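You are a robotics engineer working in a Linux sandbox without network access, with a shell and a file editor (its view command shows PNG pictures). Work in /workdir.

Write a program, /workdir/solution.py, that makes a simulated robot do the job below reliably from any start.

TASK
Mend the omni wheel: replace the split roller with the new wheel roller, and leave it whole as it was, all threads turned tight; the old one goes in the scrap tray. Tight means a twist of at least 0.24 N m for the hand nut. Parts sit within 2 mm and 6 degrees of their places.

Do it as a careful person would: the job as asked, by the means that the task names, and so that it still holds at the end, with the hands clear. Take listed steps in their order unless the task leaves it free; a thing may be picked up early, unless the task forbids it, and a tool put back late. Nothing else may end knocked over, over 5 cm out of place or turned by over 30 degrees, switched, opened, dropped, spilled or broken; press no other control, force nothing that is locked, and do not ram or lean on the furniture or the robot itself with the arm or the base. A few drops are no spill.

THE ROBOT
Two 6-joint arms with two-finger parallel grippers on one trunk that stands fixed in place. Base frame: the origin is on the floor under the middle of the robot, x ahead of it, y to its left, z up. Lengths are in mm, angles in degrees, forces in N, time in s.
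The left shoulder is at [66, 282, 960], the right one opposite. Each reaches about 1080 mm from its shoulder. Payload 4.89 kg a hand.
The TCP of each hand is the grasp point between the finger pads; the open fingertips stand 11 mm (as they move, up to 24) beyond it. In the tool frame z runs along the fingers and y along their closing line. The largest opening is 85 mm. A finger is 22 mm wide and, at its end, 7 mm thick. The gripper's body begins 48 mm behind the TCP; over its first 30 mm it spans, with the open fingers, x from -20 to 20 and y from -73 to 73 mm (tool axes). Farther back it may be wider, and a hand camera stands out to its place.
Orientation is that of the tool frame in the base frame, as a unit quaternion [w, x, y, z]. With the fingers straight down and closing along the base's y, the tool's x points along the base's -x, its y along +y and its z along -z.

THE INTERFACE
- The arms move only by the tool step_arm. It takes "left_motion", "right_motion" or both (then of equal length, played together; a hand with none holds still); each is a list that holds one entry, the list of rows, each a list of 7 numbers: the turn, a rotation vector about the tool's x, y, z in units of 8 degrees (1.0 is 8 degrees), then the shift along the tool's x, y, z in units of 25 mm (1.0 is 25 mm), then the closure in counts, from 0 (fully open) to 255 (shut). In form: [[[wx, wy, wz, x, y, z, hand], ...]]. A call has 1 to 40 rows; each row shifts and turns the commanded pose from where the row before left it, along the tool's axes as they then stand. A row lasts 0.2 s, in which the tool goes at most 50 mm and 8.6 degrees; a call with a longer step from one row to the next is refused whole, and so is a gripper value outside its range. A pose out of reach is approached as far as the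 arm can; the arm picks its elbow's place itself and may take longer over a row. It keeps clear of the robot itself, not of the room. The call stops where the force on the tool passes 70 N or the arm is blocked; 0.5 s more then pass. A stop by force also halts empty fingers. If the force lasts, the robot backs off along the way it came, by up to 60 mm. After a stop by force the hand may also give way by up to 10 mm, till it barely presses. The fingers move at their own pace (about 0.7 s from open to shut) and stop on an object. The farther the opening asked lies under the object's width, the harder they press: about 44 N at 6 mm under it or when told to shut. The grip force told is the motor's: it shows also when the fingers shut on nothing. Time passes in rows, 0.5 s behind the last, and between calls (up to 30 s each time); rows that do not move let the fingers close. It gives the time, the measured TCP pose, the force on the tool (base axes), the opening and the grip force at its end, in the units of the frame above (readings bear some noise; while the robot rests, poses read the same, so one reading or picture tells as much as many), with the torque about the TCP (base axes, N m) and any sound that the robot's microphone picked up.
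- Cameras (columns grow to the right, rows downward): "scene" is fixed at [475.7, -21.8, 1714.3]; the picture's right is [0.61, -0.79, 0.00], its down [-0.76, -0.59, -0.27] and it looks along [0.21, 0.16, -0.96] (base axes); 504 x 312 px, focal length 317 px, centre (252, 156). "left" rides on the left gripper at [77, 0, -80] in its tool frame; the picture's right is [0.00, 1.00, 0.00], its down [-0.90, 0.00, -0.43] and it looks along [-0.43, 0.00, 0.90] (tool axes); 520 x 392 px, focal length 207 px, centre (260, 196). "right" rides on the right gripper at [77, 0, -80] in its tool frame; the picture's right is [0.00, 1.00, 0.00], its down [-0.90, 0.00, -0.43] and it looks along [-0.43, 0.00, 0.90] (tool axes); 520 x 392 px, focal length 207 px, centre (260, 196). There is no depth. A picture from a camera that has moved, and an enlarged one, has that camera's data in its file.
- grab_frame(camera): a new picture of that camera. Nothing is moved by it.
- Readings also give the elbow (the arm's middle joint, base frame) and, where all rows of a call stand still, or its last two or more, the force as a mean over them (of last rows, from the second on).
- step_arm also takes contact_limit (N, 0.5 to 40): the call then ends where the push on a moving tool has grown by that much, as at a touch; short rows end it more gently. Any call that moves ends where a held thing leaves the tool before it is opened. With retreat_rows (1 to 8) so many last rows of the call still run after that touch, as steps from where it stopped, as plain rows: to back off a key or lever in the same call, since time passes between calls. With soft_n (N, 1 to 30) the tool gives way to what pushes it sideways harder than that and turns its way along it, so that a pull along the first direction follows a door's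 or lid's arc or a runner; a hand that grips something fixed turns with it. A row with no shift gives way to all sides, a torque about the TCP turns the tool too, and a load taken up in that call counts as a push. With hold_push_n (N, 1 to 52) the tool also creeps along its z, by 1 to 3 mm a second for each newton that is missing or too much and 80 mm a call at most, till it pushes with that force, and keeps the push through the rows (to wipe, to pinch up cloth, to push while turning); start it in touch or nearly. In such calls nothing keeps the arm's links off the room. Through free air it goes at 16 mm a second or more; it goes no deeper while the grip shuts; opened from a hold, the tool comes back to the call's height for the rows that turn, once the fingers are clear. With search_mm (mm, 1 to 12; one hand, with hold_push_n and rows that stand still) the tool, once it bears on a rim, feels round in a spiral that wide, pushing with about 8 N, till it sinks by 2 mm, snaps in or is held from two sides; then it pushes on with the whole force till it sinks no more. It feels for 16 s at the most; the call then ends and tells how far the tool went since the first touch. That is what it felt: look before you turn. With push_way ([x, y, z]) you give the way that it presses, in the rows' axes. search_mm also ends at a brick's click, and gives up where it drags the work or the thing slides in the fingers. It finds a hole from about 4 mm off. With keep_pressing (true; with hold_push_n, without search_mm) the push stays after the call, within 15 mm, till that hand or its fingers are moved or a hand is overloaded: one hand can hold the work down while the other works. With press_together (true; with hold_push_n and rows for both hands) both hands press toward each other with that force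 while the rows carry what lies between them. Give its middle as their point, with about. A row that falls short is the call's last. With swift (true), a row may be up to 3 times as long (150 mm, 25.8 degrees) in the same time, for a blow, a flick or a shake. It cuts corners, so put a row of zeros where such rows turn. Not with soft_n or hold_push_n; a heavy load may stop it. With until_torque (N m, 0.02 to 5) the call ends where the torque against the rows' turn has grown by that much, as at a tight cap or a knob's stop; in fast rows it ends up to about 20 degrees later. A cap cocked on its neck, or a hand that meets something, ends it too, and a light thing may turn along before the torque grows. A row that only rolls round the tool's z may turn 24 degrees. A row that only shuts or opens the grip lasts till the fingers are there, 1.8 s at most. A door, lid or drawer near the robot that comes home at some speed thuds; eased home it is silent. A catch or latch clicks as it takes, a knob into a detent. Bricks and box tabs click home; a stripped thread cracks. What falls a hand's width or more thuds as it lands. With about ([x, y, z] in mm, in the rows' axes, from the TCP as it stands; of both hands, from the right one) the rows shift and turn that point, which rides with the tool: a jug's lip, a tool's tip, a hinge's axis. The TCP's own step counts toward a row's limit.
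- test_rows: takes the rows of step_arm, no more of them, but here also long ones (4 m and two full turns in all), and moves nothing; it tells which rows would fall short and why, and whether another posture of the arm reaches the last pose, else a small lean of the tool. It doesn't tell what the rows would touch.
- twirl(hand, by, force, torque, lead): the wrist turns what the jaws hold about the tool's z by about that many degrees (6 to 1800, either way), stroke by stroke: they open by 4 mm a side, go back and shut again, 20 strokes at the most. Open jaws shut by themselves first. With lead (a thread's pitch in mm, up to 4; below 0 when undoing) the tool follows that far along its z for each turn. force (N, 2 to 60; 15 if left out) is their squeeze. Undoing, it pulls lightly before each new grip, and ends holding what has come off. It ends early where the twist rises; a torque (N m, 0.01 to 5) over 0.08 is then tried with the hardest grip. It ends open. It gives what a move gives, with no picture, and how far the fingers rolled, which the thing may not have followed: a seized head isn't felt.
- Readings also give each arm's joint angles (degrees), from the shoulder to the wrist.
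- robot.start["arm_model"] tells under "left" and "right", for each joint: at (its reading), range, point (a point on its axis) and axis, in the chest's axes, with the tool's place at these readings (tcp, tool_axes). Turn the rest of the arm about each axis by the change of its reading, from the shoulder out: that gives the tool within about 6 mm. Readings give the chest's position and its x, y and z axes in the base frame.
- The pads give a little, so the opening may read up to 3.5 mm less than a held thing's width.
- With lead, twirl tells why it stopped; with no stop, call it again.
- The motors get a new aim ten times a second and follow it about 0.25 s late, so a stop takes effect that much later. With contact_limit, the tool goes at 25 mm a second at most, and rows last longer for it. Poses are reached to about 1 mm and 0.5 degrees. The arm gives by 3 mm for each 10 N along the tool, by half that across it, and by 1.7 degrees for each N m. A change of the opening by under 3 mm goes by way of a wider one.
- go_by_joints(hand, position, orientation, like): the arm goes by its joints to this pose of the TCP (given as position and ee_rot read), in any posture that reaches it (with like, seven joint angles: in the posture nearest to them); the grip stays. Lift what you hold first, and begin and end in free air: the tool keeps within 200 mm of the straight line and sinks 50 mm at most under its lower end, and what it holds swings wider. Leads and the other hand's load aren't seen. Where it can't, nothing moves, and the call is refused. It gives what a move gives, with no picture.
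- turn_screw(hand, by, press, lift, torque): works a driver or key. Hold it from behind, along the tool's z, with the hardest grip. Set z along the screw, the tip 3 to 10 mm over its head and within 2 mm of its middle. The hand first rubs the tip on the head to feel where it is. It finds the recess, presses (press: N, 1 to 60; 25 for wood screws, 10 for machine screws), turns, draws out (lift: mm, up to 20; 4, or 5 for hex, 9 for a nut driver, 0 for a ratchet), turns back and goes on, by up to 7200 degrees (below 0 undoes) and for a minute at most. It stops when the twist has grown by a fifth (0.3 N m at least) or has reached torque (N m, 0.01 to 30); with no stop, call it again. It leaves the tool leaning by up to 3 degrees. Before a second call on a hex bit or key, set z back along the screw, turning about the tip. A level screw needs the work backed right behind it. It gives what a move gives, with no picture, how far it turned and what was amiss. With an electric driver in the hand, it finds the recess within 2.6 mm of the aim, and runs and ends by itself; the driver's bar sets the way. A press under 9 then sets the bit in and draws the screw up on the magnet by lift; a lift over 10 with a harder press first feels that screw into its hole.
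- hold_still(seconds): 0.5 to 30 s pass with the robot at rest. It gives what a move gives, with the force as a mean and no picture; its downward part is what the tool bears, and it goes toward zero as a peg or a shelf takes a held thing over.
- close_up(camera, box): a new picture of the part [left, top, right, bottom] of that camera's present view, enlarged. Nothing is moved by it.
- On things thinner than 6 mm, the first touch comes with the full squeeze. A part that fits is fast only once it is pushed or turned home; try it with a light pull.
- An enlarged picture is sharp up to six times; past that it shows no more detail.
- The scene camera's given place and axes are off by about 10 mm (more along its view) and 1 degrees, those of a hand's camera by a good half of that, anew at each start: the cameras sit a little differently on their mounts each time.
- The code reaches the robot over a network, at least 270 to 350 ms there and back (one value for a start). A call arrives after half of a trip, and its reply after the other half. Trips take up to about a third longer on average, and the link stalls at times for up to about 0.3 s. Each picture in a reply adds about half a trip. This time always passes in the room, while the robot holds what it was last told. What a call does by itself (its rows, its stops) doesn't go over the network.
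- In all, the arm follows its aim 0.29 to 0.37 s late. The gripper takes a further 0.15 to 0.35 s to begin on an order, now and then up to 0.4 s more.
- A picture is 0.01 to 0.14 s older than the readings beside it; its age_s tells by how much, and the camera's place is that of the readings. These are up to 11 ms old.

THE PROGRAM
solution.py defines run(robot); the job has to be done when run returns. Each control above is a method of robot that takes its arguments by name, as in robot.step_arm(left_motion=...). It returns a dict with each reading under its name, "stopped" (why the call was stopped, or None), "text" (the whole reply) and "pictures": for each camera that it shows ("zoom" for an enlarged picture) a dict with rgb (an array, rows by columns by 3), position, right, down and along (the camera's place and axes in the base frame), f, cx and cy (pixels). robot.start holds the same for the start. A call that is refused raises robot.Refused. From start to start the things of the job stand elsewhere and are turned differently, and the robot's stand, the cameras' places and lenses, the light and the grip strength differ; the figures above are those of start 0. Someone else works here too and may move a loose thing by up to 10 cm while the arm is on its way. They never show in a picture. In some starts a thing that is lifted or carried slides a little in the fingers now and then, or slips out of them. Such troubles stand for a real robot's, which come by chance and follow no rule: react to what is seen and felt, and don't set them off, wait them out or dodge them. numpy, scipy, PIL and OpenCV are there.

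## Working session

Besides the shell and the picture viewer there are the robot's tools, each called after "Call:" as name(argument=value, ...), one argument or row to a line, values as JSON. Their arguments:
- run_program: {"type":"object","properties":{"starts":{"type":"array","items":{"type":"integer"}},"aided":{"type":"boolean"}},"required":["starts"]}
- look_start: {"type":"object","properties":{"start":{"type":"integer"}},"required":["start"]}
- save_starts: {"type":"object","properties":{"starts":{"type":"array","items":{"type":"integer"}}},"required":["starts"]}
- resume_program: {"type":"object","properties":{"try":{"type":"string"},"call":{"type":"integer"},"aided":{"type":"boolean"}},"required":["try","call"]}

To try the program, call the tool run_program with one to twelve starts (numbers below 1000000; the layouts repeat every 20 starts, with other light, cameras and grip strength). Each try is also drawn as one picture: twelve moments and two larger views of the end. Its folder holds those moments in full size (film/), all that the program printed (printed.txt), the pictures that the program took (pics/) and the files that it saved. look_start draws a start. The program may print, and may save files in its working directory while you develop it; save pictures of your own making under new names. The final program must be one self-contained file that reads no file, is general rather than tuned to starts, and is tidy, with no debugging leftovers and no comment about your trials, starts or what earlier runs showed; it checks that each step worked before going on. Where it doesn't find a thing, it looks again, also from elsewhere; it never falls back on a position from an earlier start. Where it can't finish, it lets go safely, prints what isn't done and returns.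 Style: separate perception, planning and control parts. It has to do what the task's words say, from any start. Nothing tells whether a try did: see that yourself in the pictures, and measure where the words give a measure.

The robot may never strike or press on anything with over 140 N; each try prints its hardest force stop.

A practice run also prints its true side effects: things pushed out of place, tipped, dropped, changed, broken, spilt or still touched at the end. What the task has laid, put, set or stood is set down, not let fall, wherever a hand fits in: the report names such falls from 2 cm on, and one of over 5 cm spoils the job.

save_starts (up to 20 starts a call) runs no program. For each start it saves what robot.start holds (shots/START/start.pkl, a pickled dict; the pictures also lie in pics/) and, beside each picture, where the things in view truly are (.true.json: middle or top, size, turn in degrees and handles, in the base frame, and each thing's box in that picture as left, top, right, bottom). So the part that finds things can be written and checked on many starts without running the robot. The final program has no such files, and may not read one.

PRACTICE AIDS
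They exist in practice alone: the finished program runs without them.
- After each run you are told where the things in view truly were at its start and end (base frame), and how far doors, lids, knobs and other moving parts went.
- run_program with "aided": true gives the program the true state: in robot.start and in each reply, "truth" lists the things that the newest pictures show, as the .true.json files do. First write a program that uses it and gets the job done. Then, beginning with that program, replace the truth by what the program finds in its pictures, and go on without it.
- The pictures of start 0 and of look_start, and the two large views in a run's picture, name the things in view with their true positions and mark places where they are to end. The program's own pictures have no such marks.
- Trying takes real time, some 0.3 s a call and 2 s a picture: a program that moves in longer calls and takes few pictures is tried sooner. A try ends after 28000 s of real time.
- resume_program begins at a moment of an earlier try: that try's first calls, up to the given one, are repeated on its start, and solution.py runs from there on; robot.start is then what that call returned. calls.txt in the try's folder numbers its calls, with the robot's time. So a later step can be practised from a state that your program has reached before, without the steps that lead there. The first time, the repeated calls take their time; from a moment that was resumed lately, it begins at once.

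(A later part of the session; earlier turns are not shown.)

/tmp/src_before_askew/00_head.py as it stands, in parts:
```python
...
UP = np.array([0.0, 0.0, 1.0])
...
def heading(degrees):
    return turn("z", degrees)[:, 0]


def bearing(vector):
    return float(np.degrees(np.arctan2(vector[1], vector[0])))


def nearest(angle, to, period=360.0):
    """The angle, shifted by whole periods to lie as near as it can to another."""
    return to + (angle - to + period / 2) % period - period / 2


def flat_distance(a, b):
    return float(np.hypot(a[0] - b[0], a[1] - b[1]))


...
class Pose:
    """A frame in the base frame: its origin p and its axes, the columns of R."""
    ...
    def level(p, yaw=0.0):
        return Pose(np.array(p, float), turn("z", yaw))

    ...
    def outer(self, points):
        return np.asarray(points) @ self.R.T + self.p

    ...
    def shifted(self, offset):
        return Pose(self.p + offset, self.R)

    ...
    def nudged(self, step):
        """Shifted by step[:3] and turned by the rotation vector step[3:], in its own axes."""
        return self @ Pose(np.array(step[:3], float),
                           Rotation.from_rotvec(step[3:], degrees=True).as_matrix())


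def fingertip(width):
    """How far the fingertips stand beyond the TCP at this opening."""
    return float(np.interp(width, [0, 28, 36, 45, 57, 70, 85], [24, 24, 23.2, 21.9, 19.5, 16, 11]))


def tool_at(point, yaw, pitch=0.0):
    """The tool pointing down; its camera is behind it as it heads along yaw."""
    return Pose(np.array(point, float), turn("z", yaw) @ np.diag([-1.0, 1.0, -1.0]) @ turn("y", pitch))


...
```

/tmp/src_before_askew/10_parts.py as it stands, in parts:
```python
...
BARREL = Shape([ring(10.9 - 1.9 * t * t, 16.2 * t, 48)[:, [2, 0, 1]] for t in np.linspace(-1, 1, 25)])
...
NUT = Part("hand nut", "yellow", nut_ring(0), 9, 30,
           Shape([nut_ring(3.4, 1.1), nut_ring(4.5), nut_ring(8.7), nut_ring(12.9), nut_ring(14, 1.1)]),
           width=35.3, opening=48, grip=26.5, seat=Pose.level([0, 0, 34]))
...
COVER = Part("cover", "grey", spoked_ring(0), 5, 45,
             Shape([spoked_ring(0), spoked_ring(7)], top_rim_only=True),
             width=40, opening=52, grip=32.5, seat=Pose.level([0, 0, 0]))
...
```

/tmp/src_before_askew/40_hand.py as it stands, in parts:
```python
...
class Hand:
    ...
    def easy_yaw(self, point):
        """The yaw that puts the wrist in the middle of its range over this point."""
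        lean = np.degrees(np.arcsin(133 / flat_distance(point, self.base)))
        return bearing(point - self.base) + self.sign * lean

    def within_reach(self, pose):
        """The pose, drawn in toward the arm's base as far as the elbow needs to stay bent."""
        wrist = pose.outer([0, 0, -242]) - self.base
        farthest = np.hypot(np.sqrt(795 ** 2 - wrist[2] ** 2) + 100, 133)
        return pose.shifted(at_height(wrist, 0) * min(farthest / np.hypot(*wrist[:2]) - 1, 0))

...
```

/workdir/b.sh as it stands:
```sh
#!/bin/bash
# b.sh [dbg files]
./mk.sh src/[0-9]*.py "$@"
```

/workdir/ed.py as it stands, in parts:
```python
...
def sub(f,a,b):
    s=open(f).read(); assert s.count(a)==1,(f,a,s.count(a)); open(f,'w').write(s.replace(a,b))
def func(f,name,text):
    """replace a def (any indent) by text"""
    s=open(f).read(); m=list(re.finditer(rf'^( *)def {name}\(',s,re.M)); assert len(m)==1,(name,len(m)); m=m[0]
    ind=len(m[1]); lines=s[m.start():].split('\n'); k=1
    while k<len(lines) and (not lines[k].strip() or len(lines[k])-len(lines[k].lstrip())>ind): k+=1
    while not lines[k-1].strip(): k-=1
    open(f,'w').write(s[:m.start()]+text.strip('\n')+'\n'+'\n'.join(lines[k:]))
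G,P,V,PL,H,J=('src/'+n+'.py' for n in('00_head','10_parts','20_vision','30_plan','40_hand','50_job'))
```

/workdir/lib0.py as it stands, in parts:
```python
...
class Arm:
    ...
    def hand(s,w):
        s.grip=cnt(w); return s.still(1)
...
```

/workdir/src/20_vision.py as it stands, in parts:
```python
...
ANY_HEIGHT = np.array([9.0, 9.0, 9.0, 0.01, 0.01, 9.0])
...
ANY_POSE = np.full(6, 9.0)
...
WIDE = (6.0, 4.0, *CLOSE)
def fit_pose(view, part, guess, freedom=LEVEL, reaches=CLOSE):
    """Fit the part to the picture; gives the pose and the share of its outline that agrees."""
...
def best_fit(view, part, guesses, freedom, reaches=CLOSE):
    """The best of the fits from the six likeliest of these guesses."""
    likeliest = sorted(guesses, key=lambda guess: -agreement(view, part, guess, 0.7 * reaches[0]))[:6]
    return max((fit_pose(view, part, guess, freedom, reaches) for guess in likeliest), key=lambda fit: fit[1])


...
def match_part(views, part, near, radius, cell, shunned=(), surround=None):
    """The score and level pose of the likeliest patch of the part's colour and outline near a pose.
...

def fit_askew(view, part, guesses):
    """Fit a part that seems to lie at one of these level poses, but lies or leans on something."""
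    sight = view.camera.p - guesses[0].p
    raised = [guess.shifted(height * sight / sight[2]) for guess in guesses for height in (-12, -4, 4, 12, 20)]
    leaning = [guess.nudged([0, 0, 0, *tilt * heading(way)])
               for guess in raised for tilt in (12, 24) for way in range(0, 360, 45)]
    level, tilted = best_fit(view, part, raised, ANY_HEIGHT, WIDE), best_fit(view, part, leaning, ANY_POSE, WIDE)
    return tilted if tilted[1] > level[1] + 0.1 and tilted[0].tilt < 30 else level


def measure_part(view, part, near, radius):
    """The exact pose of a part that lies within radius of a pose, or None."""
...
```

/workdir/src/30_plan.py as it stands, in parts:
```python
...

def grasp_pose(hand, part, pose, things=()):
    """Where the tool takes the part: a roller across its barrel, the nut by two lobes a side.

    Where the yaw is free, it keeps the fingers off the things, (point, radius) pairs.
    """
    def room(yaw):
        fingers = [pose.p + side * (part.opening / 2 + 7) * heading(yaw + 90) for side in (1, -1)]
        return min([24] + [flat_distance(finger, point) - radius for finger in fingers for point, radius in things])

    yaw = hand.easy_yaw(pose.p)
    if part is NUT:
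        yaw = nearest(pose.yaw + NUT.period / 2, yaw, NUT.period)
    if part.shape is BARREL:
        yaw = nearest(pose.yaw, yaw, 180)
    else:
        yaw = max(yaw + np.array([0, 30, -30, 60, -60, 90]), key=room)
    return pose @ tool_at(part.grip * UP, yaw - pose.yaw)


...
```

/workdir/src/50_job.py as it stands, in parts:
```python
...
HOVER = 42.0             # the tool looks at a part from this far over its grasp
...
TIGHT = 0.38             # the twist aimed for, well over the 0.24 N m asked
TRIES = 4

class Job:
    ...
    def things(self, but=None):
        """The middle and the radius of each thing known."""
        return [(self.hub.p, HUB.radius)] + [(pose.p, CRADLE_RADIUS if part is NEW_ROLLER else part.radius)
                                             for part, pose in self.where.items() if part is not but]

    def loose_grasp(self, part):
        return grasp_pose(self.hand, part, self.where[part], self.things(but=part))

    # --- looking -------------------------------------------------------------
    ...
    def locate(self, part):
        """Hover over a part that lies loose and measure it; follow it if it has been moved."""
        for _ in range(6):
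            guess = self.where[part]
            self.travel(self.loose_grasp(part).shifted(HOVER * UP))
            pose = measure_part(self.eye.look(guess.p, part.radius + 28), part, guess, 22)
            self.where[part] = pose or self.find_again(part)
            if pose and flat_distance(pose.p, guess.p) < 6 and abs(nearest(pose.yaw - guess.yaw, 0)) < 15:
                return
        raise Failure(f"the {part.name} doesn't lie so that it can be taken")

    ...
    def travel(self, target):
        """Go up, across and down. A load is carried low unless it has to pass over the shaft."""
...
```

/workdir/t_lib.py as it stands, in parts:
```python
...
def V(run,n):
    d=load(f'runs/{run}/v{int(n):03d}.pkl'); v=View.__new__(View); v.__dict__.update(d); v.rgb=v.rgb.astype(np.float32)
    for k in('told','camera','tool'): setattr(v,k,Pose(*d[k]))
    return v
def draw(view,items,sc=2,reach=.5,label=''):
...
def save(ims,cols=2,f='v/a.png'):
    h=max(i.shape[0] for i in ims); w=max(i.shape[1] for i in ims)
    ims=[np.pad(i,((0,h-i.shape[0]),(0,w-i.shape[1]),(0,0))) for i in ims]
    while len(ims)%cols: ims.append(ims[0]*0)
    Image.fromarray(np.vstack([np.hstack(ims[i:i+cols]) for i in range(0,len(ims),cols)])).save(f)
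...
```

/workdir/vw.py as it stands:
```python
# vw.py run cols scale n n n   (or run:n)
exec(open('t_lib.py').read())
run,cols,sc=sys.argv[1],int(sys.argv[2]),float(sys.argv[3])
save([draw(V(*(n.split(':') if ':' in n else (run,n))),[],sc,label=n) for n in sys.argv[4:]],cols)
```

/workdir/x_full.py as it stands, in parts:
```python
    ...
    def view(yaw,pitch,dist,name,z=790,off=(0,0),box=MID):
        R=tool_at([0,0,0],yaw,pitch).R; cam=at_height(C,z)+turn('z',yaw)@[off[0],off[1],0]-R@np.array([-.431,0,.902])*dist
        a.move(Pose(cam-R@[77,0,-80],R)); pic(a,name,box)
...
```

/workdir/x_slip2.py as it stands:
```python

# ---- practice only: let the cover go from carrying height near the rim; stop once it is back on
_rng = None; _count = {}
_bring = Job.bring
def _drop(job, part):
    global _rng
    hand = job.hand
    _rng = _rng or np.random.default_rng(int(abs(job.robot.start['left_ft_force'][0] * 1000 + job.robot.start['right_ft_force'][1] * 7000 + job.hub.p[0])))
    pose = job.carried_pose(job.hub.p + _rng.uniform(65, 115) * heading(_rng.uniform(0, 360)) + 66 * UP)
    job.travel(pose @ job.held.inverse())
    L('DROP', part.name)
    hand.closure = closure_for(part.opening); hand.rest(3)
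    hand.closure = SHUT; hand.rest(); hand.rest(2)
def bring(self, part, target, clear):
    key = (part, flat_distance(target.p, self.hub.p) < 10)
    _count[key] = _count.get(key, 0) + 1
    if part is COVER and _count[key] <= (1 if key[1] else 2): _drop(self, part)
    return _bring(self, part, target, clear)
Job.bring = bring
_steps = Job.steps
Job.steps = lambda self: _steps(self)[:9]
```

```bash
cd /workdir && python lg.py 028_start121 192 226 1; python lg.py 028_start118 44 60 2
```

```text
192 474.6 . l16 g255 p=[718.4 -84. 863.9] y-28.4 F=[-0.5 -0.2 -0.6] Tz=-0.02 w=39.9
192 474.6 DROP cover
193 476.6 . l3 g100 p=[718.5 -84. 864. ] y-28.4 F=[ 0.3 -1.2 -0.1] Tz=0.0 w=51.7
194 478.6 . l1 g255 p=[718.5 -84. 864. ] y-28.4 F=[ 0.3 -1.3 0.3] Tz=-0.01 w=0.0
194 478.6 !! set_down Mishap the cover is not in the fingers
194 478.6 > recover cover
195 481.2 . l2 g100 p=[718.5 -84. 864. ] y-28.4 F=[ 0.3 -0.1 0.2] Tz=-0.01 w=52.1
195 481.2 > let_wheel_go
195 481.2 > find_in_wheel cover
196 483.9 . l9 g100 p=[683.9 14.8 883.2] y-22.6 F=[ 0.2 -0.3 0. ] Tz=0.01 w=52.1
197 483.9 @ view 40 [686.1 14.68 772.2 ] 88 TRUE wheel hub [686.0, 14.0, 789.0] y-133.0 t0
197 483.9 < measure_on_shaft view40 cover <[686.12 14.48 767.2 ] y-178.4 t0.0> => None
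198 488.6 . l13 g100 p=[685.5 10.6 876.5] y67.3 F=[ 0.3 0.7 -0.4] Tz=0.02 w=52.1
199 488.6 @ view 41 [686.12 14.48 772.2 ] 88 TRUE wheel hub [686.0, 14.0, 789.0] y-133.0 t0
199 488.6 < measure_on_shaft view41 cover <[686.31 14.59 767.2 ] y-178.4 t0.0> => None
199 488.6 > find_again cover
199 488.6 > find_on_top cover
200 492.6 . l11 g100 p=[689.3 -10.9 919.1] y-263.0 F=[-0.3 -0.1 -0.2] Tz=-0.03 w=52.1
201 492.6 @ view 42 [686.31 14.59 772.2 ] 125 TRUE wheel hub [686.0, 14.0, 789.0] y-133.0 t0
202 498.4 . l21 g100 p=[661.6 23.8 918. ] y-22.3 F=[ 0.3 0.6 -0.6] Tz=-0.01 w=52.1
203 498.4 @ view 43 [686.31 14.59 772.2 ] 125 TRUE wheel hub [686.0, 14.0, 789.0] y-133.0 t0
204 504.1 . l21 g100 p=[707.5 31.3 919.4] y-142.6 F=[ 1. -0.4 0.2] Tz=-0.04 w=52.1
205 504.1 @ view 44 [686.31 14.59 772.2 ] 125 TRUE wheel hub [686.0, 14.0, 789.0] y-133.0 t0
205 504.1 < match_part (view42, view43, view44) cover <[686.31 14.59 767.2 ] y176.1 t0.0> 70.65 1.50 (([686.31 14.59 767.2 ], 41.33)) => (0.24, <[645.01 19.79 767.2 ] y176.1 t0.0>)
205 504.1 < match_part (view42, view43, view44) cover <[686.31 14.59 771.2 ] y176.1 t0.0> 70.65 1.50 (([686.31 14.59 767.2 ], 41.33)) => (0.23, <[645.01 19.79 771.2 ] y176.1 t0.0>)
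205 504.1 < match_part (view42, view43, view44) cover <[686.31 14.59 775.2 ] y176.1 t0.0> 70.65 1.50 (([686.31 14.59 767.2 ], 41.33)) => (0.21, <[646.51 25.79 775.2 ] y179.1 t0.0>)
205 504.1 < match_part (view42, view43, view44) cover <[686.31 14.59 779.2 ] y176.1 t0.0> 70.65 1.50 (([686.31 14.59 767.2 ], 41.33)) => (0.20, <[649.51 -5.71 779.2 ] y173.1 t0.0>)
205 504.1 < match_part (view42, view43, view44) cover <[686.31 14.59 783.2 ] y176.1 t0.0> 70.65 1.50 (([686.31 14.59 767.2 ], 41.33)) => (0.18, <[648.01 30.29 783.2 ] y173.1 t0.0>)
205 504.1 < match_part (view42, view43, view44) cover <[686.31 14.59 787.2 ] y176.1 t0.0> 70.65 1.50 (([686.31 14.59 767.2 ], 41.33)) => (0.20, <[696.01 -55.21 787.2 ] y179.1 t0.0>)
205 504.1 < spot_on_top (view42, view43, view44) cover <[686.31 14.59 767.2 ] y-178.4 t0.0> 176.14 => None
205 504.1 > search cover [719. -84.37 740.2 ]
206 509.9 . l14 g100 p=[ 734.7 -18.7 1101.2] y-118.4 F=[-0.2 0.3 0.9] Tz=0.0 w=52.1
207 509.9 @ view 45
208 517.0 . l28 g100 p=[ 670.5 -126.3 1099.9] y62.2 F=[-0.8 0.1 -0.1] Tz=-0.01 w=52.1
209 517.0 @ view 46
209 517.0 < match_part (view45, view46) cover <[719. -84.37 740.2 ] y176.1 t0.0> 330 2.50 => (0.40, <[723.85 -92.02 740.2 ] y176.1 t0.0>)
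209 517.0 < search => <[723.85 -92.02 740.2 ] y176.1 t0.0>
209 517.0 < find_again => <[723.85 -92.02 740.2 ] y176.1 t0.0>
209 517.0 > locate cover
210 524.4 . l27 g100 p=[723.3 -93.1 811.2] y-59.1 F=[-0.2 1. 0.3] Tz=-0.04 w=52.1
211 524.4 @ view 47 [723.85 -92.02 740.2 ] 98.65 TRUE wheel cover [723.0, -96.0, 768.0] y-138.0 t16
211 524.4 < match_part (view47) cover <[723.85 -92.02 740.2 ] y176.1 t0.0> 22 1.00 => (0.57, <[ 719.2 -102.67 740.2 ] y-174.9 t0.0>)
211 524.4 < fit_askew view47 cover (<[ 719.2 -102.67 740.2 ] y-174.9 t0.0>) => (<[720.73 -93.13 758.8 ] y-179.6 t13.8>, 0.35)
211 524.4 < measure_part view47 cover <[723.85 -92.02 740.2 ] y176.1 t0.0> 22 => None
211 524.4 > find_again cover
211 524.4 > find_on_top cover
212 533.4 . l28 g100 p=[690. -11.7 923.2] y-262.3 F=[ 0.6 -0.3 -0.6] Tz=0.0 w=52.1
213 533.4 @ view 48 [686.31 14.59 772.2 ] 125 TRUE wheel hub [686.0, 14.0, 789.0] y-133.0 t0
214 539.1 . l21 g100 p=[662.4 25.9 918.1] y-22.7 F=[ 0.2 -0.9 -0.7] Tz=-0.01 w=52.1
215 539.1 @ view 49 [686.31 14.59 772.2 ] 125 TRUE wheel hub [686.0, 14.0, 789.0] y-133.0 t0
216 544.8 . l21 g100 p=[707.3 29.1 918.5] y-142.4 F=[0.5 0. 0.2] Tz=-0.01 w=52.1
217 544.8 @ view 50 [686.31 14.59 772.2 ] 125 TRUE wheel hub [686.0, 14.0, 789.0] y-133.0 t0
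217 544.8 < match_part (view48, view49, view50) cover <[686.31 14.59 767.2 ] y176.1 t0.0> 70.65 1.50 (([686.31 14.59 767.2 ], 41.33)) => (0.22, <[645.01 18.29 767.2 ] y176.1 t0.0>)
217 544.8 < match_part (view48, view49, view50) cover <[686.31 14.59 771.2 ] y176.1 t0.0> 70.65 1.50 (([686.31 14.59 767.2 ], 41.33)) => (0.22, <[651.01 -7.21 771.2 ] y170.1 t0.0>)
217 544.8 < match_part (view48, view49, view50) cover <[686.31 14.59 775.2 ] y176.1 t0.0> 70.65 1.50 (([686.31 14.59 767.2 ], 41.33)) => (0.21, <[651.01 -7.21 775.2 ] y170.1 t0.0>)
217 544.8 < match_part (view48, view49, view50) cover <[686.31 14.59 779.2 ] y176.1 t0.0> 70.65 1.50 (([686.31 14.59 767.2 ], 41.33)) => (0.19, <[651.01 -7.21 779.2 ] y173.1 t0.0>)
217 544.8 < match_part (view48, view49, view50) cover <[686.31 14.59 783.2 ] y176.1 t0.0> 70.65 1.50 (([686.31 14.59 767.2 ], 41.33)) => (0.18, <[682.51 55.79 783.2 ] y-177.9 t0.0>)
217 544.8 < match_part (view48, view49, view50) cover <[686.31 14.59 787.2 ] y176.1 t0.0> 70.65 1.50 (([686.31 14.59 767.2 ], 41.33)) => (0.20, <[696.01 -55.21 787.2 ] y179.1 t0.0>)
217 544.8 < spot_on_top (view48, view49, view50) cover <[686.31 14.59 767.2 ] y-178.4 t0.0> 176.14 => None
217 544.8 > search cover [723.85 -92.02 740.2 ]
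218 550.6 . l14 g100 p=[ 733.5 -19.4 1100. ] y-118.6 F=[ 0.4 0.4 -0.3] Tz=0.01 w=52.1
219 550.6 @ view 51
220 557.7 . l28 g100 p=[ 670. -129.2 1101.6] y61.6 F=[ 0.4 -0.8 0.4] Tz=0.03 w=52.1
221 557.7 @ view 52
221 557.7 < match_part (view51, view52) cover <[723.85 -92.02 740.2 ] y176.1 t0.0> 330 2.50 => (0.40, <[723.7 -92.17 740.2 ] y176.1 t0.0>)
221 557.7 < search => <[723.7 -92.17 740.2 ] y176.1 t0.0>
221 557.7 < find_again => <[723.7 -92.17 740.2 ] y176.1 t0.0>
222 565.2 . l27 g100 p=[720.3 -91.2 814.7] y-58.6 F=[ 0. -0.7 -0.1] Tz=-0.02 w=52.1
223 565.2 @ view 53 [723.7 -92.17 740.2 ] 98.65 TRUE wheel cover [723.0, -96.0, 768.0] y-138.0 t16
223 565.2 < match_part (view53) cover <[723.7 -92.17 740.2 ] y176.1 t0.0> 22 1.00 => (0.58, <[ 720.05 -102.82 740.2 ] y-174.9 t0.0>)
223 565.2 < fit_askew view53 cover (<[ 720.05 -102.82 740.2 ] y-174.9 t0.0>) => (<[719.99 -92.75 758.5 ] y179.3 t14.6>, 0.37)
223 565.2 < measure_part view53 cover <[723.7 -92.17 740.2 ] y176.1 t0.0> 22 => None
223 565.2 > find_again cover
223 565.2 > find_on_top cover
224 573.3 . l28 g100 p=[691.6 -12. 919.5] y-262.6 F=[ 0.1 -0.4 -0.1] Tz=0.02 w=52.1
225 573.3 @ view 54 [686.31 14.59 772.2 ] 125 TRUE wheel hub [686.0, 14.0, 789.0] y-133.0 t0
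226 579.0 . l21 g100 p=[662.2 25. 918.4] y-22.7 F=[-0.8 0.2 0.3] Tz=0.03 w=52.1
44 103.5 . l1 g148 {push1} p=[685.4 15.1 842.5] y-112.8 F=[-0.1 -1. -0.1] Tz=-0.03 w=36.0
45 104.7 . l1 g148 {push1} p=[686.2 13.9 842.8] y-112.8 F=[-0.1 0.3 0.4] Tz=-0.01 w=36.0
46 105.8 . l1 g148 {push1} p=[685.6 15.1 842.7] y-112.8 F=[0. 0.6 0.1] Tz=0.03 w=36.0
47 107.5 . l1 g255 p=[685.6 14.5 843.2] y-112.8 F=[ 2.5 -0.9 0.5] Tz=0.01 w=22.1
48 110.0 . l7 g255 {push14} p=[685.2 14.9 878.9] y-112.8 F=[ 0. -0.5 -0.5] Tz=-0.01 w=22.1 heard: pop
48 110.0 > let_wheel_go
49 111.6 . l3 g255 p=[685.2 15. 891.9] y-112.8 F=[-1.5 0.3 0.4] Tz=0.03 w=22.1
50 113.3 . r4 g67 {push1} p=[683.1 8.1 794.4] y67.2 F=[ 0.5 -0.3 0.5] Tz=0.0 w=62.9
51 114.8 . r1 g31 p=[682.8 8.1 793.5] y67.1 F=[ 0.1 0.7 -0.2] Tz=0.03 w=75.4
52 120.7 . r25 g31 p=[ 420.4 -398.6 1095.8] y0.0 F=[-0.4 0.9 0. ] Tz=-0.01 w=75.4
52 120.7 > lift_clear hub cap
52 120.7 > set_down [585.71 86.5 740.1 ] hub cap
52 120.7 > bring hub cap <[585.71 86.5 740.1 ] y-84.2 t0.0> 22
53 125.8 . l21 g255 p=[586.7 87. 788.9] y-20.2 F=[-0.1 -1.2 -0.2] Tz=-0.05 w=22.1
54 125.8 @ view 17 [586.66 86.91 769.3 ] 25.00 HELD hub cap intool [-0.4 0. 18.9] y-42.0 t0
54 125.8 < measure_held view17 hub cap <[586.66 86.91 762.3 ] y-84.3 t0.2> => <[586.39 87.24 762.3 ] y-88.2 t0.2>
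54 125.8 < bring => <[585.96 86.25 766.7 ] y163.8 t0.4>
54 125.8 > lower <[585.96 86.25 766.7 ] y163.8 t0.4> 4
55 129.1 . l19 g255 {push4} p=[585.6 86.6 780.2] y-16.4 F=[-0.5 0.6 -0.2] Tz=0.0 w=0.0 STOP stopped in row 8 (left hand): the held thing left the tool; the commanded pose is now the measured one
55 129.1 !! lower Mishap the hub cap is not in the fingers
55 129.1 !! set_down Mishap the hub cap is not in the fingers
55 129.1 > recover hub cap
56 131.1 . l2 g148 p=[585.7 86.7 780.8] y-16.4 F=[ 0. 0.2 -0.1] Tz=0.02 w=35.9
56 131.1 > let_wheel_go
56 131.1 > find_in_wheel hub cap
56 131.1 > look_at_wheel (0, 20)
57 134.2 . l11 g148 p=[684. 14.7 879.4] y-22.6 F=[ 0.5 -0.5 -0.7] Tz=0.0 w=35.9
58 134.2 @ view 18 [685.53 14.45 772.1 ] 88 TRUE wheel cover [686.0, 14.0, 776.0] y-135.0 t0
58 134.2 > measure_hub view18
58 134.2 < measure_hub => True
58 134.2 < look_at_wheel => view18
58 134.2 < measure_on_shaft view18 hub cap <[685.73 14.34 816.6 ] y179.7 t0.0> => None
58 134.2 > look_at_wheel (90, 110)
59 138.3 . l13 g148 p=[683.7 12.3 878.7] y67.2 F=[-0.1 -0.3 0.5] Tz=-0.02 w=35.9
60 138.3 @ view 19 [685.73 14.34 772.1 ] 88 TRUE wheel cover [686.0, 14.0, 776.0] y-135.0 t0
60 138.3 > measure_hub view19
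60 138.3 < measure_hub => True
60 138.3 < look_at_wheel => view19
60 138.3 < measure_on_shaft view19 hub cap <[686.05 14.52 816.6 ] y179.7 t0.0> => None
60 138.3 > find_again hub cap
60 138.3 > find_on_top hub cap
```

```bash
cd /workdir && python vw.py 028_start121 2 1.0 47 45 028_start120:39 028_start120:37; cat t_lib.py
```

```text
import sys,pickle,time,glob,os,re
from PIL import Image
exec(''.join(open(f).read() for f in sorted(glob.glob('src/[0-3]*.py'))))
np.set_printoptions(suppress=True,precision=2,linewidth=200)
PARTS={p.name:p for p in (CAP,NUT,SPROCKET,COVER,NEW_ROLLER,OLD_ROLLER,HUB,TRAY)}
def load(f): return pickle.load(open(f,'rb'))
def V(run,n):
    d=load(f'runs/{run}/v{int(n):03d}.pkl'); v=View.__new__(View); v.__dict__.update(d); v.rgb=v.rgb.astype(np.float32)
    for k in('told','camera','tool'): setattr(v,k,Pose(*d[k]))
    return v
def draw(view,items,sc=2,reach=.5,label=''):
    im=cv2.resize(np.clip(view.rgb,0,255).astype(np.uint8),None,fx=sc,fy=sc,interpolation=cv2.INTER_CUBIC)
    for part,pose in items:
        e=find_edges(view,part,pose,reach); ms=e.misses(view,pose)
        pts=part.shape.outline(pose.inner(view.camera.p))[0]; pts=pose.outer(pts); pts=pts[view.sees(pts)]
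        for u in view.project(pts): cv2.circle(im,tuple(np.round((u+.5)*sc-.5).astype(int)),1,(0,0,255),-1)
        for u,m in zip(e.pixels,ms): cv2.circle(im,tuple(np.round((u+.5)*sc-.5).astype(int)),1,(0,255,255) if abs(m)<1 else (255,0,255),-1)
    cv2.putText(im,label,(4,14),0,.5,(255,255,0),1)
    return im
def save(ims,cols=2,f='v/a.png'):
    h=max(i.shape[0] for i in ims); w=max(i.shape[1] for i in ims)
    ims=[np.pad(i,((0,h-i.shape[0]),(0,w-i.shape[1]),(0,0))) for i in ims]
    while len(ims)%cols: ims.append(ims[0]*0)
    Image.fromarray(np.vstack([np.hstack(ims[i:i+cols]) for i in range(0,len(ims),cols)])).save(f)
def held_cases(run):
    for l in open(f'runs/{run}/log.txt'):
        m=re.search(r'measure_held view(\d+) ([a-z ]+?) <\[([^\]]*)\] y(\S+) t',l)
        if m: yield int(m[1]),PARTS[m[2]],Pose.level([float(x) for x in m[3].split()],float(m[4]))
```

View /workdir/v/a.png

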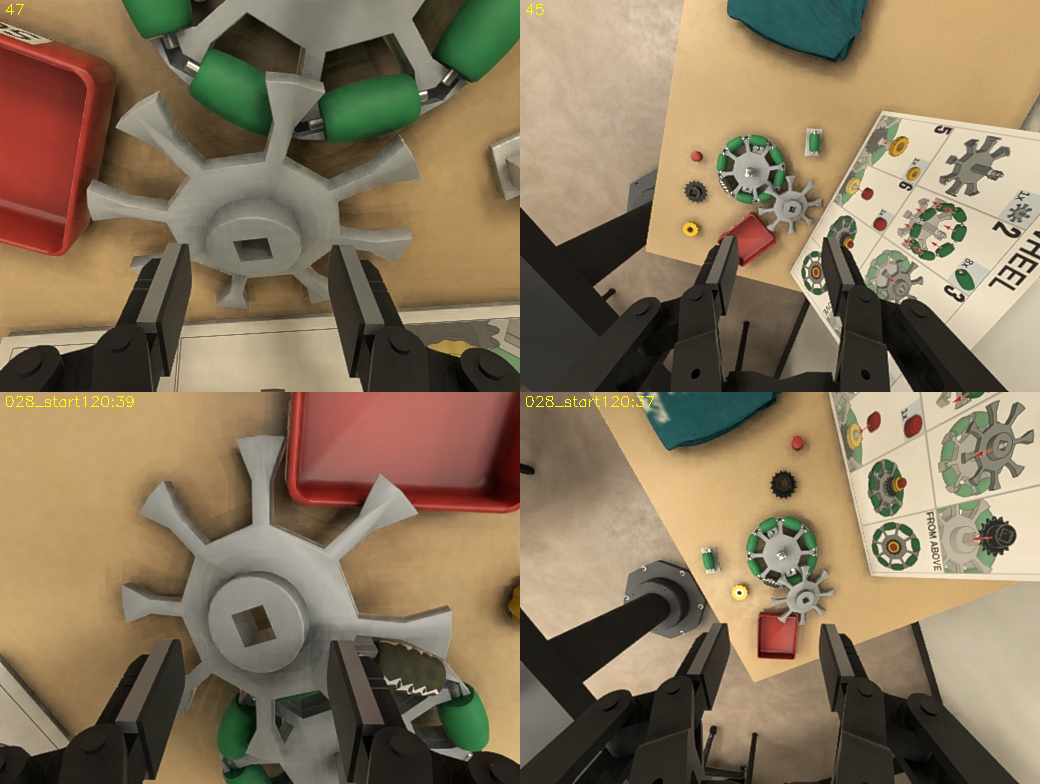

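```bash
cd /workdir && cat > t20.py <<'E'
exec(open('t_lib.py').read())
v=V('028_start121',47)
near=Pose.level([723.85,-92.02,740.2],176.1)
sc,rough=match_part([v],COVER,near,22,1.0)
t=time.time()
p,s=fit_askew(v,COVER,[rough]); print(p.p,p.yaw,p.tilt,s,time.time()-t)
ims=[draw(v,[(COVER,p)],1.5)]
for k in range(3):
    p,s=fit_pose(v,COVER,p,ANY_POSE,WIDE); print(p.p,p.yaw,p.tilt,s)
best=None
for dy in (-8,-4,0,4,8):
  for tl in (-3,0,3):
    q,s=fit_pose(v,COVER,p.nudged([0,0,0,tl,0,dy]),ANY_POSE,WIDE); print(dy,tl,q.p,round(q.yaw,1),round(q.tilt,1),round(s,2))
    if best is None or s>best[1]: best=(q,s)
ims.append(draw(v,[(COVER,best[0])],1.5))
save(ims)
E
python t20.py
```

```text
[720.72 -93.09 758.84] -179.6870664844113 13.670163903959585 0.3531073446327684 0.8401796817779541
[721.04 -93.41 757.63] 178.96033823536595 12.93270071303439 0.4099722991689751
[721.04 -93.45 757.47] 178.99100254633177 12.864762130922387 0.3888888888888889
[721.05 -93.41 757.55] 179.0062732832975 12.879444007772346 0.3878116343490305
-8 -3 [721.6  -93.89 758.86] 178.6 15.8 0.72
-8 0 [721.6  -93.89 758.86] 178.6 15.8 0.73
-8 3 [721.6  -93.9  758.85] 178.6 15.8 0.73
-4 -3 [721.6  -93.89 758.86] 178.6 15.8 0.72
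-4 0 [721.03 -93.62 757.22] 178.9 12.7 0.37
-4 3 [721.04 -93.55 757.29] 178.9 12.8 0.39
0 -3 [721.05 -93.43 757.51] 179.0 12.9 0.39
0 0 [721.04 -93.44 757.48] 179.0 12.9 0.39
0 3 [721.02 -93.62 757.24] 178.9 12.7 0.38
4 -3 [721.05 -93.41 757.58] 179.0 12.9 0.39
4 0 [721.06 -93.41 757.55] 179.0 12.9 0.39
4 3 [721.05 -93.45 757.46] 179.0 12.9 0.39
8 -3 [720.72 -93.   756.92] 179.2 14.0 0.33
8 0 [720.46 -92.78 757.53] 179.3 14.2 0.32
8 3 [720.3  -92.62 757.85] 179.4 14.4 0.33
```

View /workdir/v/a.png

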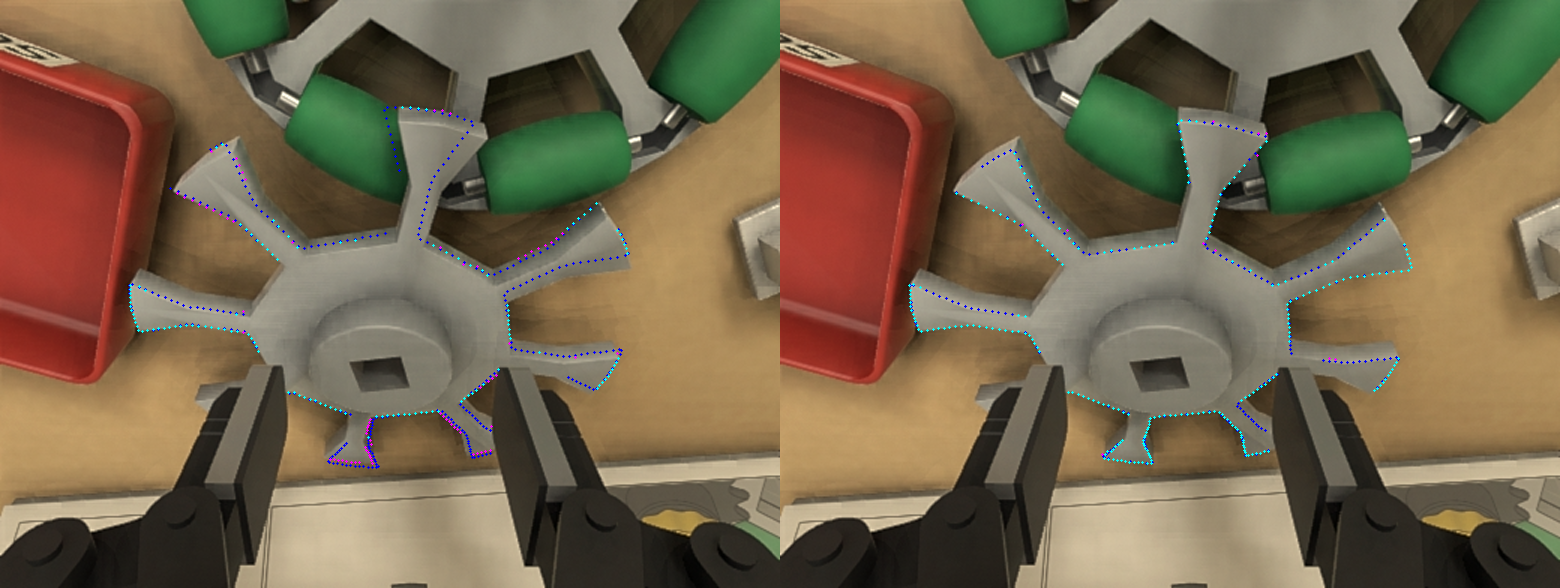

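```bash
cd /workdir && cat ed.py && cat > e4.py <<'E'
from ed import *
func(V,'fit_askew','''def fit_askew(view, part, guesses):
    """Fit a part that seems to lie at one of these level poses, but lies or leans on something."""
    sight = view.camera.p - guesses[0].p
    raised = [guess.shifted(height * sight / sight[2]) for guess in guesses for height in (-12, -4, 4, 12, 20)]
    leaning = [guess.nudged([0, 0, 0, *tilt * heading(way)])
               for guess in raised for tilt in (12, 24) for way in range(0, 360, 45)]
    rough, _ = best_fit(view, part, leaning, ANY_POSE, WIDE)
    turned = [rough.nudged([0, 0, 0, 0, 0, yaw]) for yaw in (0, 4, -4, 8, -8)]
    level, tilted = best_fit(view, part, raised, ANY_HEIGHT, WIDE), best_fit(view, part, turned, ANY_POSE, WIDE)
    return tilted if tilted[1] > level[1] + 0.1 and tilted[0].tilt < 30 else level
''')
func(PL,'grasp_pose','''def grasp_pose(hand, part, pose, things=(), swing=0):
    """Where the tool takes the part: a roller across its barrel, the nut by two lobes a side.

    Where the yaw is free, it keeps the fingers off the things, (point, radius) pairs. The tool
    leans as the part does; if the arm can't reach that, the fingers close across the slope.
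    """
    def room(yaw):
        fingers = [pose.p + side * (part.opening / 2 + 7) * heading(yaw + 90) for side in (1, -1)]
        return min([24] + [flat_distance(finger, point) - radius for finger in fingers for point, radius in things])

    yaw = hand.easy_yaw(pose.p) + swing
    if part is NUT:
        yaw = nearest(pose.yaw + NUT.period / 2, yaw, NUT.period)
    if part.shape is BARREL:
        yaw = nearest(pose.yaw, yaw, 180)
    else:
        yaw = max(yaw + np.array([0, 30, -30, 60, -60, 90]), key=room)
    grasp = pose @ tool_at(part.grip * UP, yaw - pose.yaw)
    if pose.tilt > 5 and flat_distance(hand.within_reach(grasp).p, grasp.p) > 0:
        tips = grasp.outer([0, 0, fingertip(part.width)])
        return tool_at(tips + (fingertip(part.width) + 0.1 * pose.tilt) * UP, bearing(pose.R[:, 2]))
    return grasp
''')
sub(J,'''    def loose_grasp(self, part):
        return grasp_pose(self.hand, part, self.where[part], self.things(but=part))
''','''    def loose_grasp(self, part, swing=0):
        return grasp_pose(self.hand, part, self.where[part], self.things(but=part), swing)
''')
sub(J,'''        for _ in range(6):
            guess = self.where[part]
            self.travel(self.loose_grasp(part).shifted(HOVER * UP))
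''','''        for swing in (0, 0, 0, 60, -60, 0, 0):
            guess = self.where[part]
            self.travel(self.loose_grasp(part, swing).shifted(HOVER * UP))
''')
sub(J,'TRIES = 4','TRIES = 5')
E
python e4.py && ./b.sh x_dbg.py x_slip2.py && python t19.py 021 022 025 026 2>&1 | tail -15; cat lint.py
```

```text
import re
def sub(f,a,b):
    s=open(f).read(); assert s.count(a)==1,(f,a,s.count(a)); open(f,'w').write(s.replace(a,b))
def func(f,name,text):
    """replace a def (any indent) by text"""
    s=open(f).read(); m=list(re.finditer(rf'^( *)def {name}\(',s,re.M)); assert len(m)==1,(name,len(m)); m=m[0]
    ind=len(m[1]); lines=s[m.start():].split('\n'); k=1
    while k<len(lines) and (not lines[k].strip() or len(lines[k])-len(lines[k].lstrip())>ind): k+=1
    while not lines[k-1].strip(): k-=1
    open(f,'w').write(s[:m.start()]+text.strip('\n')+'\n'+'\n'.join(lines[k:]))
G,P,V,PL,H,J=('src/'+n+'.py' for n in('00_head','10_parts','20_vision','30_plan','40_hand','50_job'))
1542 solution.py
026_start113 measure_part 55 cover: d[-0.25  0.3   0.74] dy0.1 t0.0 0.2s
026_start113 measure_part 64 split roller: d[0.61 1.32 0.  ] dy5.7 t0.0 0.1s
026_start115 measure_part 22 hub cap: d[-0.71  0.25  0.86] dy0.0 t0.0 0.1s
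026_start115 measure_part 33 hand nut: d[-0.85  0.48  1.65] dy0.1 t0.0 0.2s
026_start115 measure_part 45 sprocket: d[-0.65  0.25  1.56] dy0.0 t0.0 0.2s
026_start115 measure_part 56 cover: d[-0.53  0.06  0.99] dy0.1 t0.0 0.2s
026_start116 measure_part 22 hub cap: d[-0.52  0.19 -0.07] dy0.0 t0.0 0.1s
026_start116 measure_part 33 hand nut: d[-0.89  0.38  1.35] dy0.1 t0.0 0.2s
026_start116 measure_part 55 cover: d[-0.42  0.05  0.74] dy0.1 t0.0 0.3s
026_start116 measure_held 85 hand nut: d[-0.56  0.19  0.69] dy0.0 t0.0 0.3s
026_start117 measure_part 22 hub cap: d[-0.54  0.23  0.02] dy0.0 t0.0 0.1s
026_start117 measure_part 33 hand nut: d[-1.05  0.51  1.75] dy0.8 t0.0 0.1s
026_start117 measure_part 44 sprocket: d[-0.71  0.3   1.55] dy0.1 t0.0 0.2s
026_start117 measure_part 55 cover: d[-0.43  0.05  0.84] dy0.1 t0.0 0.3s
026_start117 measure_part 61 cover: old None new (array([650.99,  45.64, 772.24]), 168.25562054618186, 16.237197483072)
import ast,builtins,sys
src=open('solution.py').read(); t=ast.parse(src)
defs=set(dir(builtins)); used=set()
for n in ast.walk(t):
    if isinstance(n,(ast.FunctionDef,ast.ClassDef)): defs.add(n.name)
    elif isinstance(n,ast.Name):
        (used if isinstance(n.ctx,ast.Load) else defs).add(n.id)
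    elif isinstance(n,ast.arg): defs.add(n.arg)
    elif isinstance(n,ast.alias): defs.add((n.asname or n.name).split('.')[0])
    elif isinstance(n,ast.ExceptHandler) and n.name: defs.add(n.name)
attrs={n.attr for n in ast.walk(t) if isinstance(n,ast.Attribute)}
print('undefined',used-defs)
print('unused',{d for d in defs-set(dir(builtins))-used-attrs})
selfattrs={n.attr for n in ast.walk(t) if isinstance(n,ast.Attribute) and isinstance(n.value,ast.Name) and n.value.id in('self','hand','helper','job') and isinstance(n.ctx,ast.Load)}
stored={n.attr for n in ast.walk(t) if isinstance(n,ast.Attribute) and isinstance(n.ctx,ast.Store)}
print('no such attr',selfattrs-defs-stored)
print('longest line',max(len(l) for l in src.split('\n')))
```

Call:
run_program(
  starts=[120,121,118],
  aided=true,
)

```text
start 120: the program ran to its end; ended at 788 s after 320 calls; force stops 0; side effects: none; picture: runs/029_start120/film.png
truly, at the start (base frame, mm): wheel roller middle [775.0, -17.0, 764.0], turned 0.0 degrees; wheel roller middle [819.0, 1.0, 764.0], turned 45.0 degrees; wheel roller middle [837.0, 45.0, 764.0], turned 90.0 degrees; wheel roller middle [819.0, 89.0, 764.0], turned 135.0 degrees; wheel roller middle [775.0, 107.0, 764.0], turned 180.0 degrees; wheel roller middle [731.0, 89.0, 764.0], turned -135.0 degrees; wheel roller middle [713.0, 45.0, 764.0], turned -90.0 degrees; wheel roller middle [629.0, 93.0, 757.0], turned -107.0 degrees; wheel cover middle [775.0, 45.0, 776.0], turned -90.0 degrees; drive sprocket middle [775.0, 45.0, 793.0], turned -90.0 degrees; hand nut middle [775.0, 45.0, 808.0], turned -90.0 degrees; hub cap middle [775.0, 45.0, 824.0], turned -90.0 degrees; split roller middle [731.0, 1.0, 764.0], turned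 -45.0 degrees; omni scrap top [688.0, -124.0, 744.0], turned 63.0 degrees; scrap tray middle [688.0, -124.0, 753.0], turned 63.0 degrees; roller cradle middle [630.0, 93.0, 749.0], turned -107.0 degrees
truly, at the end (base frame, mm): wheel roller middle [777.0, -17.0, 764.0], turned 2.0 degrees; wheel roller middle [820.0, 2.0, 764.0], turned 47.0 degrees; wheel roller middle [837.0, 47.0, 764.0], turned 92.0 degrees; wheel roller middle [817.0, 90.0, 764.0], turned 137.0 degrees; wheel roller middle [773.0, 107.0, 764.0], turned -178.0 degrees; wheel roller middle [730.0, 87.0, 764.0], turned -133.0 degrees; wheel roller middle [713.0, 42.0, 764.0], turned -88.0 degrees; wheel roller middle [732.0, -1.0, 764.0], turned -43.0 degrees; wheel cover middle [775.0, 45.0, 776.0], turned 2.0 degrees; drive sprocket middle [775.0, 45.0, 793.0], turned -88.0 degrees; hand nut middle [655.0, 4.0, 747.0], turned -10.0 degrees; hub cap middle [884.0, 217.0, 747.0], turned 19.0 degrees; split roller middle [677.0, -121.0, 755.0], turned -33.0 degrees; omni scrap top [687.0, -124.0, 744.0], turned 63.0 degrees
done: find the wheel, the new roller and the tray
done: take off the hub cap
done: take off the hand nut
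done: take off the sprocket
the cover is not in the fingers; looking for it
the cover is not in the fingers; looking for it
done: take off the cover
done: put the split roller in the scrap tray
done: fit the new roller
the cover is not in the fingers; looking for it
done: put back the cover
done: put back the sprocket
sim time 788.1 calls 320 looks 72

start 121: the program ran to its end; ended at 860 s after 349 calls; force stops 0; side effects: none; picture: runs/029_start121/film.png
truly, at the start (base frame, mm): wheel roller middle [642.0, -30.0, 764.0], turned -45.0 degrees; wheel roller middle [686.0, -48.0, 764.0], turned 0.0 degrees; wheel roller middle [730.0, -30.0, 764.0], turned 45.0 degrees; wheel roller middle [748.0, 14.0, 764.0], turned 90.0 degrees; wheel roller middle [730.0, 58.0, 764.0], turned 135.0 degrees; wheel roller middle [686.0, 76.0, 764.0], turned 180.0 degrees; wheel roller middle [642.0, 58.0, 764.0], turned -135.0 degrees; wheel roller middle [827.0, 3.0, 757.0], turned -120.0 degrees; wheel cover middle [686.0, 14.0, 776.0], turned -135.0 degrees; drive sprocket middle [686.0, 14.0, 793.0], turned -135.0 degrees; hand nut middle [686.0, 14.0, 808.0], turned -135.0 degrees; hub cap middle [686.0, 14.0, 824.0], turned -135.0 degrees; split roller middle [624.0, 14.0, 764.0], turned -90.0 degrees; omni scrap top [595.0, -122.0, 744.0], turned -169.0 degrees; wheel leaflet middle [866.0, -207.0, 873.0], turned -144.0 degrees; scrap tray middle [595.0, -122.0, 753.0], turned -169.0 degrees
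truly, at the end (base frame, mm): wheel roller middle [643.0, -31.0, 764.0], turned -43.0 degrees; wheel roller middle [688.0, -48.0, 764.0], turned 2.0 degrees; wheel roller middle [731.0, -29.0, 764.0], turned 47.0 degrees; wheel roller middle [748.0, 16.0, 764.0], turned 92.0 degrees; wheel roller middle [728.0, 59.0, 764.0], turned 137.0 degrees; wheel roller middle [684.0, 76.0, 764.0], turned -178.0 degrees; wheel roller middle [641.0, 57.0, 764.0], turned -133.0 degrees; wheel roller middle [624.0, 13.0, 764.0], turned 91.0 degrees; wheel cover middle [686.0, 14.0, 776.0], turned -134.0 degrees; drive sprocket middle [686.0, 14.0, 793.0], turned -133.0 degrees; hand nut middle [490.0, -37.0, 747.0], turned 41.0 degrees; hub cap middle [594.0, 95.0, 747.0], turned -38.0 degrees; split roller middle [594.0, -120.0, 755.0], turned -78.0 degrees; omni scrap top [595.0, -122.0, 744.0], turned -169.0 degrees
done: find the wheel, the new roller and the tray
done: take off the hub cap
the hand nut is not in the fingers; looking for it
done: take off the hand nut
done: take off the sprocket
the cover is not in the fingers; looking for it
the cover is not in the fingers; looking for it
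done: take off the cover
done: put the split roller in the scrap tray
done: fit the new roller
the cover is not in the fingers; looking for it
done: put back the cover
done: put back the sprocket
sim time 859.4 calls 349 looks 83

start 118: the program ran to its end; ended at 884 s after 355 calls; force stops 0; side effects: none; picture: runs/029_start118/film.png
truly, at the start (base frame, mm): wheel roller middle [642.0, -30.0, 764.0], turned -45.0 degrees; wheel roller middle [686.0, -48.0, 764.0], turned 0.0 degrees; wheel roller middle [730.0, -30.0, 764.0], turned 45.0 degrees; wheel roller middle [748.0, 14.0, 764.0], turned 90.0 degrees; wheel roller middle [730.0, 58.0, 764.0], turned 135.0 degrees; wheel roller middle [686.0, 76.0, 764.0], turned 180.0 degrees; wheel roller middle [642.0, 58.0, 764.0], turned -135.0 degrees; wheel roller middle [729.0, 191.0, 757.0], turned -134.0 degrees; wheel cover middle [686.0, 14.0, 776.0], turned -135.0 degrees; drive sprocket middle [686.0, 14.0, 793.0], turned -135.0 degrees; hand nut middle [686.0, 14.0, 808.0], turned -135.0 degrees; hub cap middle [686.0, 14.0, 824.0], turned -135.0 degrees; split roller middle [624.0, 14.0, 764.0], turned -90.0 degrees; omni scrap top [626.0, -137.0, 744.0], turned -33.0 degrees; roller cradle middle [729.0, 190.0, 749.0], turned -134.0 degrees; scrap tray middle [626.0, -137.0, 753.0], turned -33.0 degrees
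truly, at the end (base frame, mm): wheel roller middle [643.0, -31.0, 764.0], turned -44.0 degrees; wheel roller middle [687.0, -48.0, 764.0], turned 1.0 degrees; wheel roller middle [731.0, -29.0, 764.0], turned 46.0 degrees; wheel roller middle [748.0, 16.0, 764.0], turned 91.0 degrees; wheel roller middle [728.0, 59.0, 764.0], turned 136.0 degrees; wheel roller middle [685.0, 76.0, 764.0], turned -179.0 degrees; wheel roller middle [641.0, 57.0, 764.0], turned -134.0 degrees; wheel roller middle [624.0, 13.0, 764.0], turned 92.0 degrees; wheel cover middle [686.0, 14.0, 776.0], turned -134.0 degrees; drive sprocket middle [686.0, 14.0, 793.0], turned -134.0 degrees; hand nut middle [651.0, 138.0, 747.0], turned -29.0 degrees; hub cap middle [586.0, 85.0, 747.0], turned -50.0 degrees; split roller middle [602.0, -121.0, 755.0], turned -54.0 degrees; omni scrap top [626.0, -137.0, 744.0], turned -33.0 degrees
done: find the wheel, the new roller and the tray
done: take off the hub cap
done: take off the hand nut
done: take off the sprocket
the cover is not in the fingers; looking for it
the cover is not in the fingers; looking for it
done: take off the cover
done: put the split roller in the scrap tray
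done: fit the new roller
the cover is not in the fingers; looking for it
done: put back the cover
done: put back the sprocket
sim time 884.3 calls 355 looks 90
```

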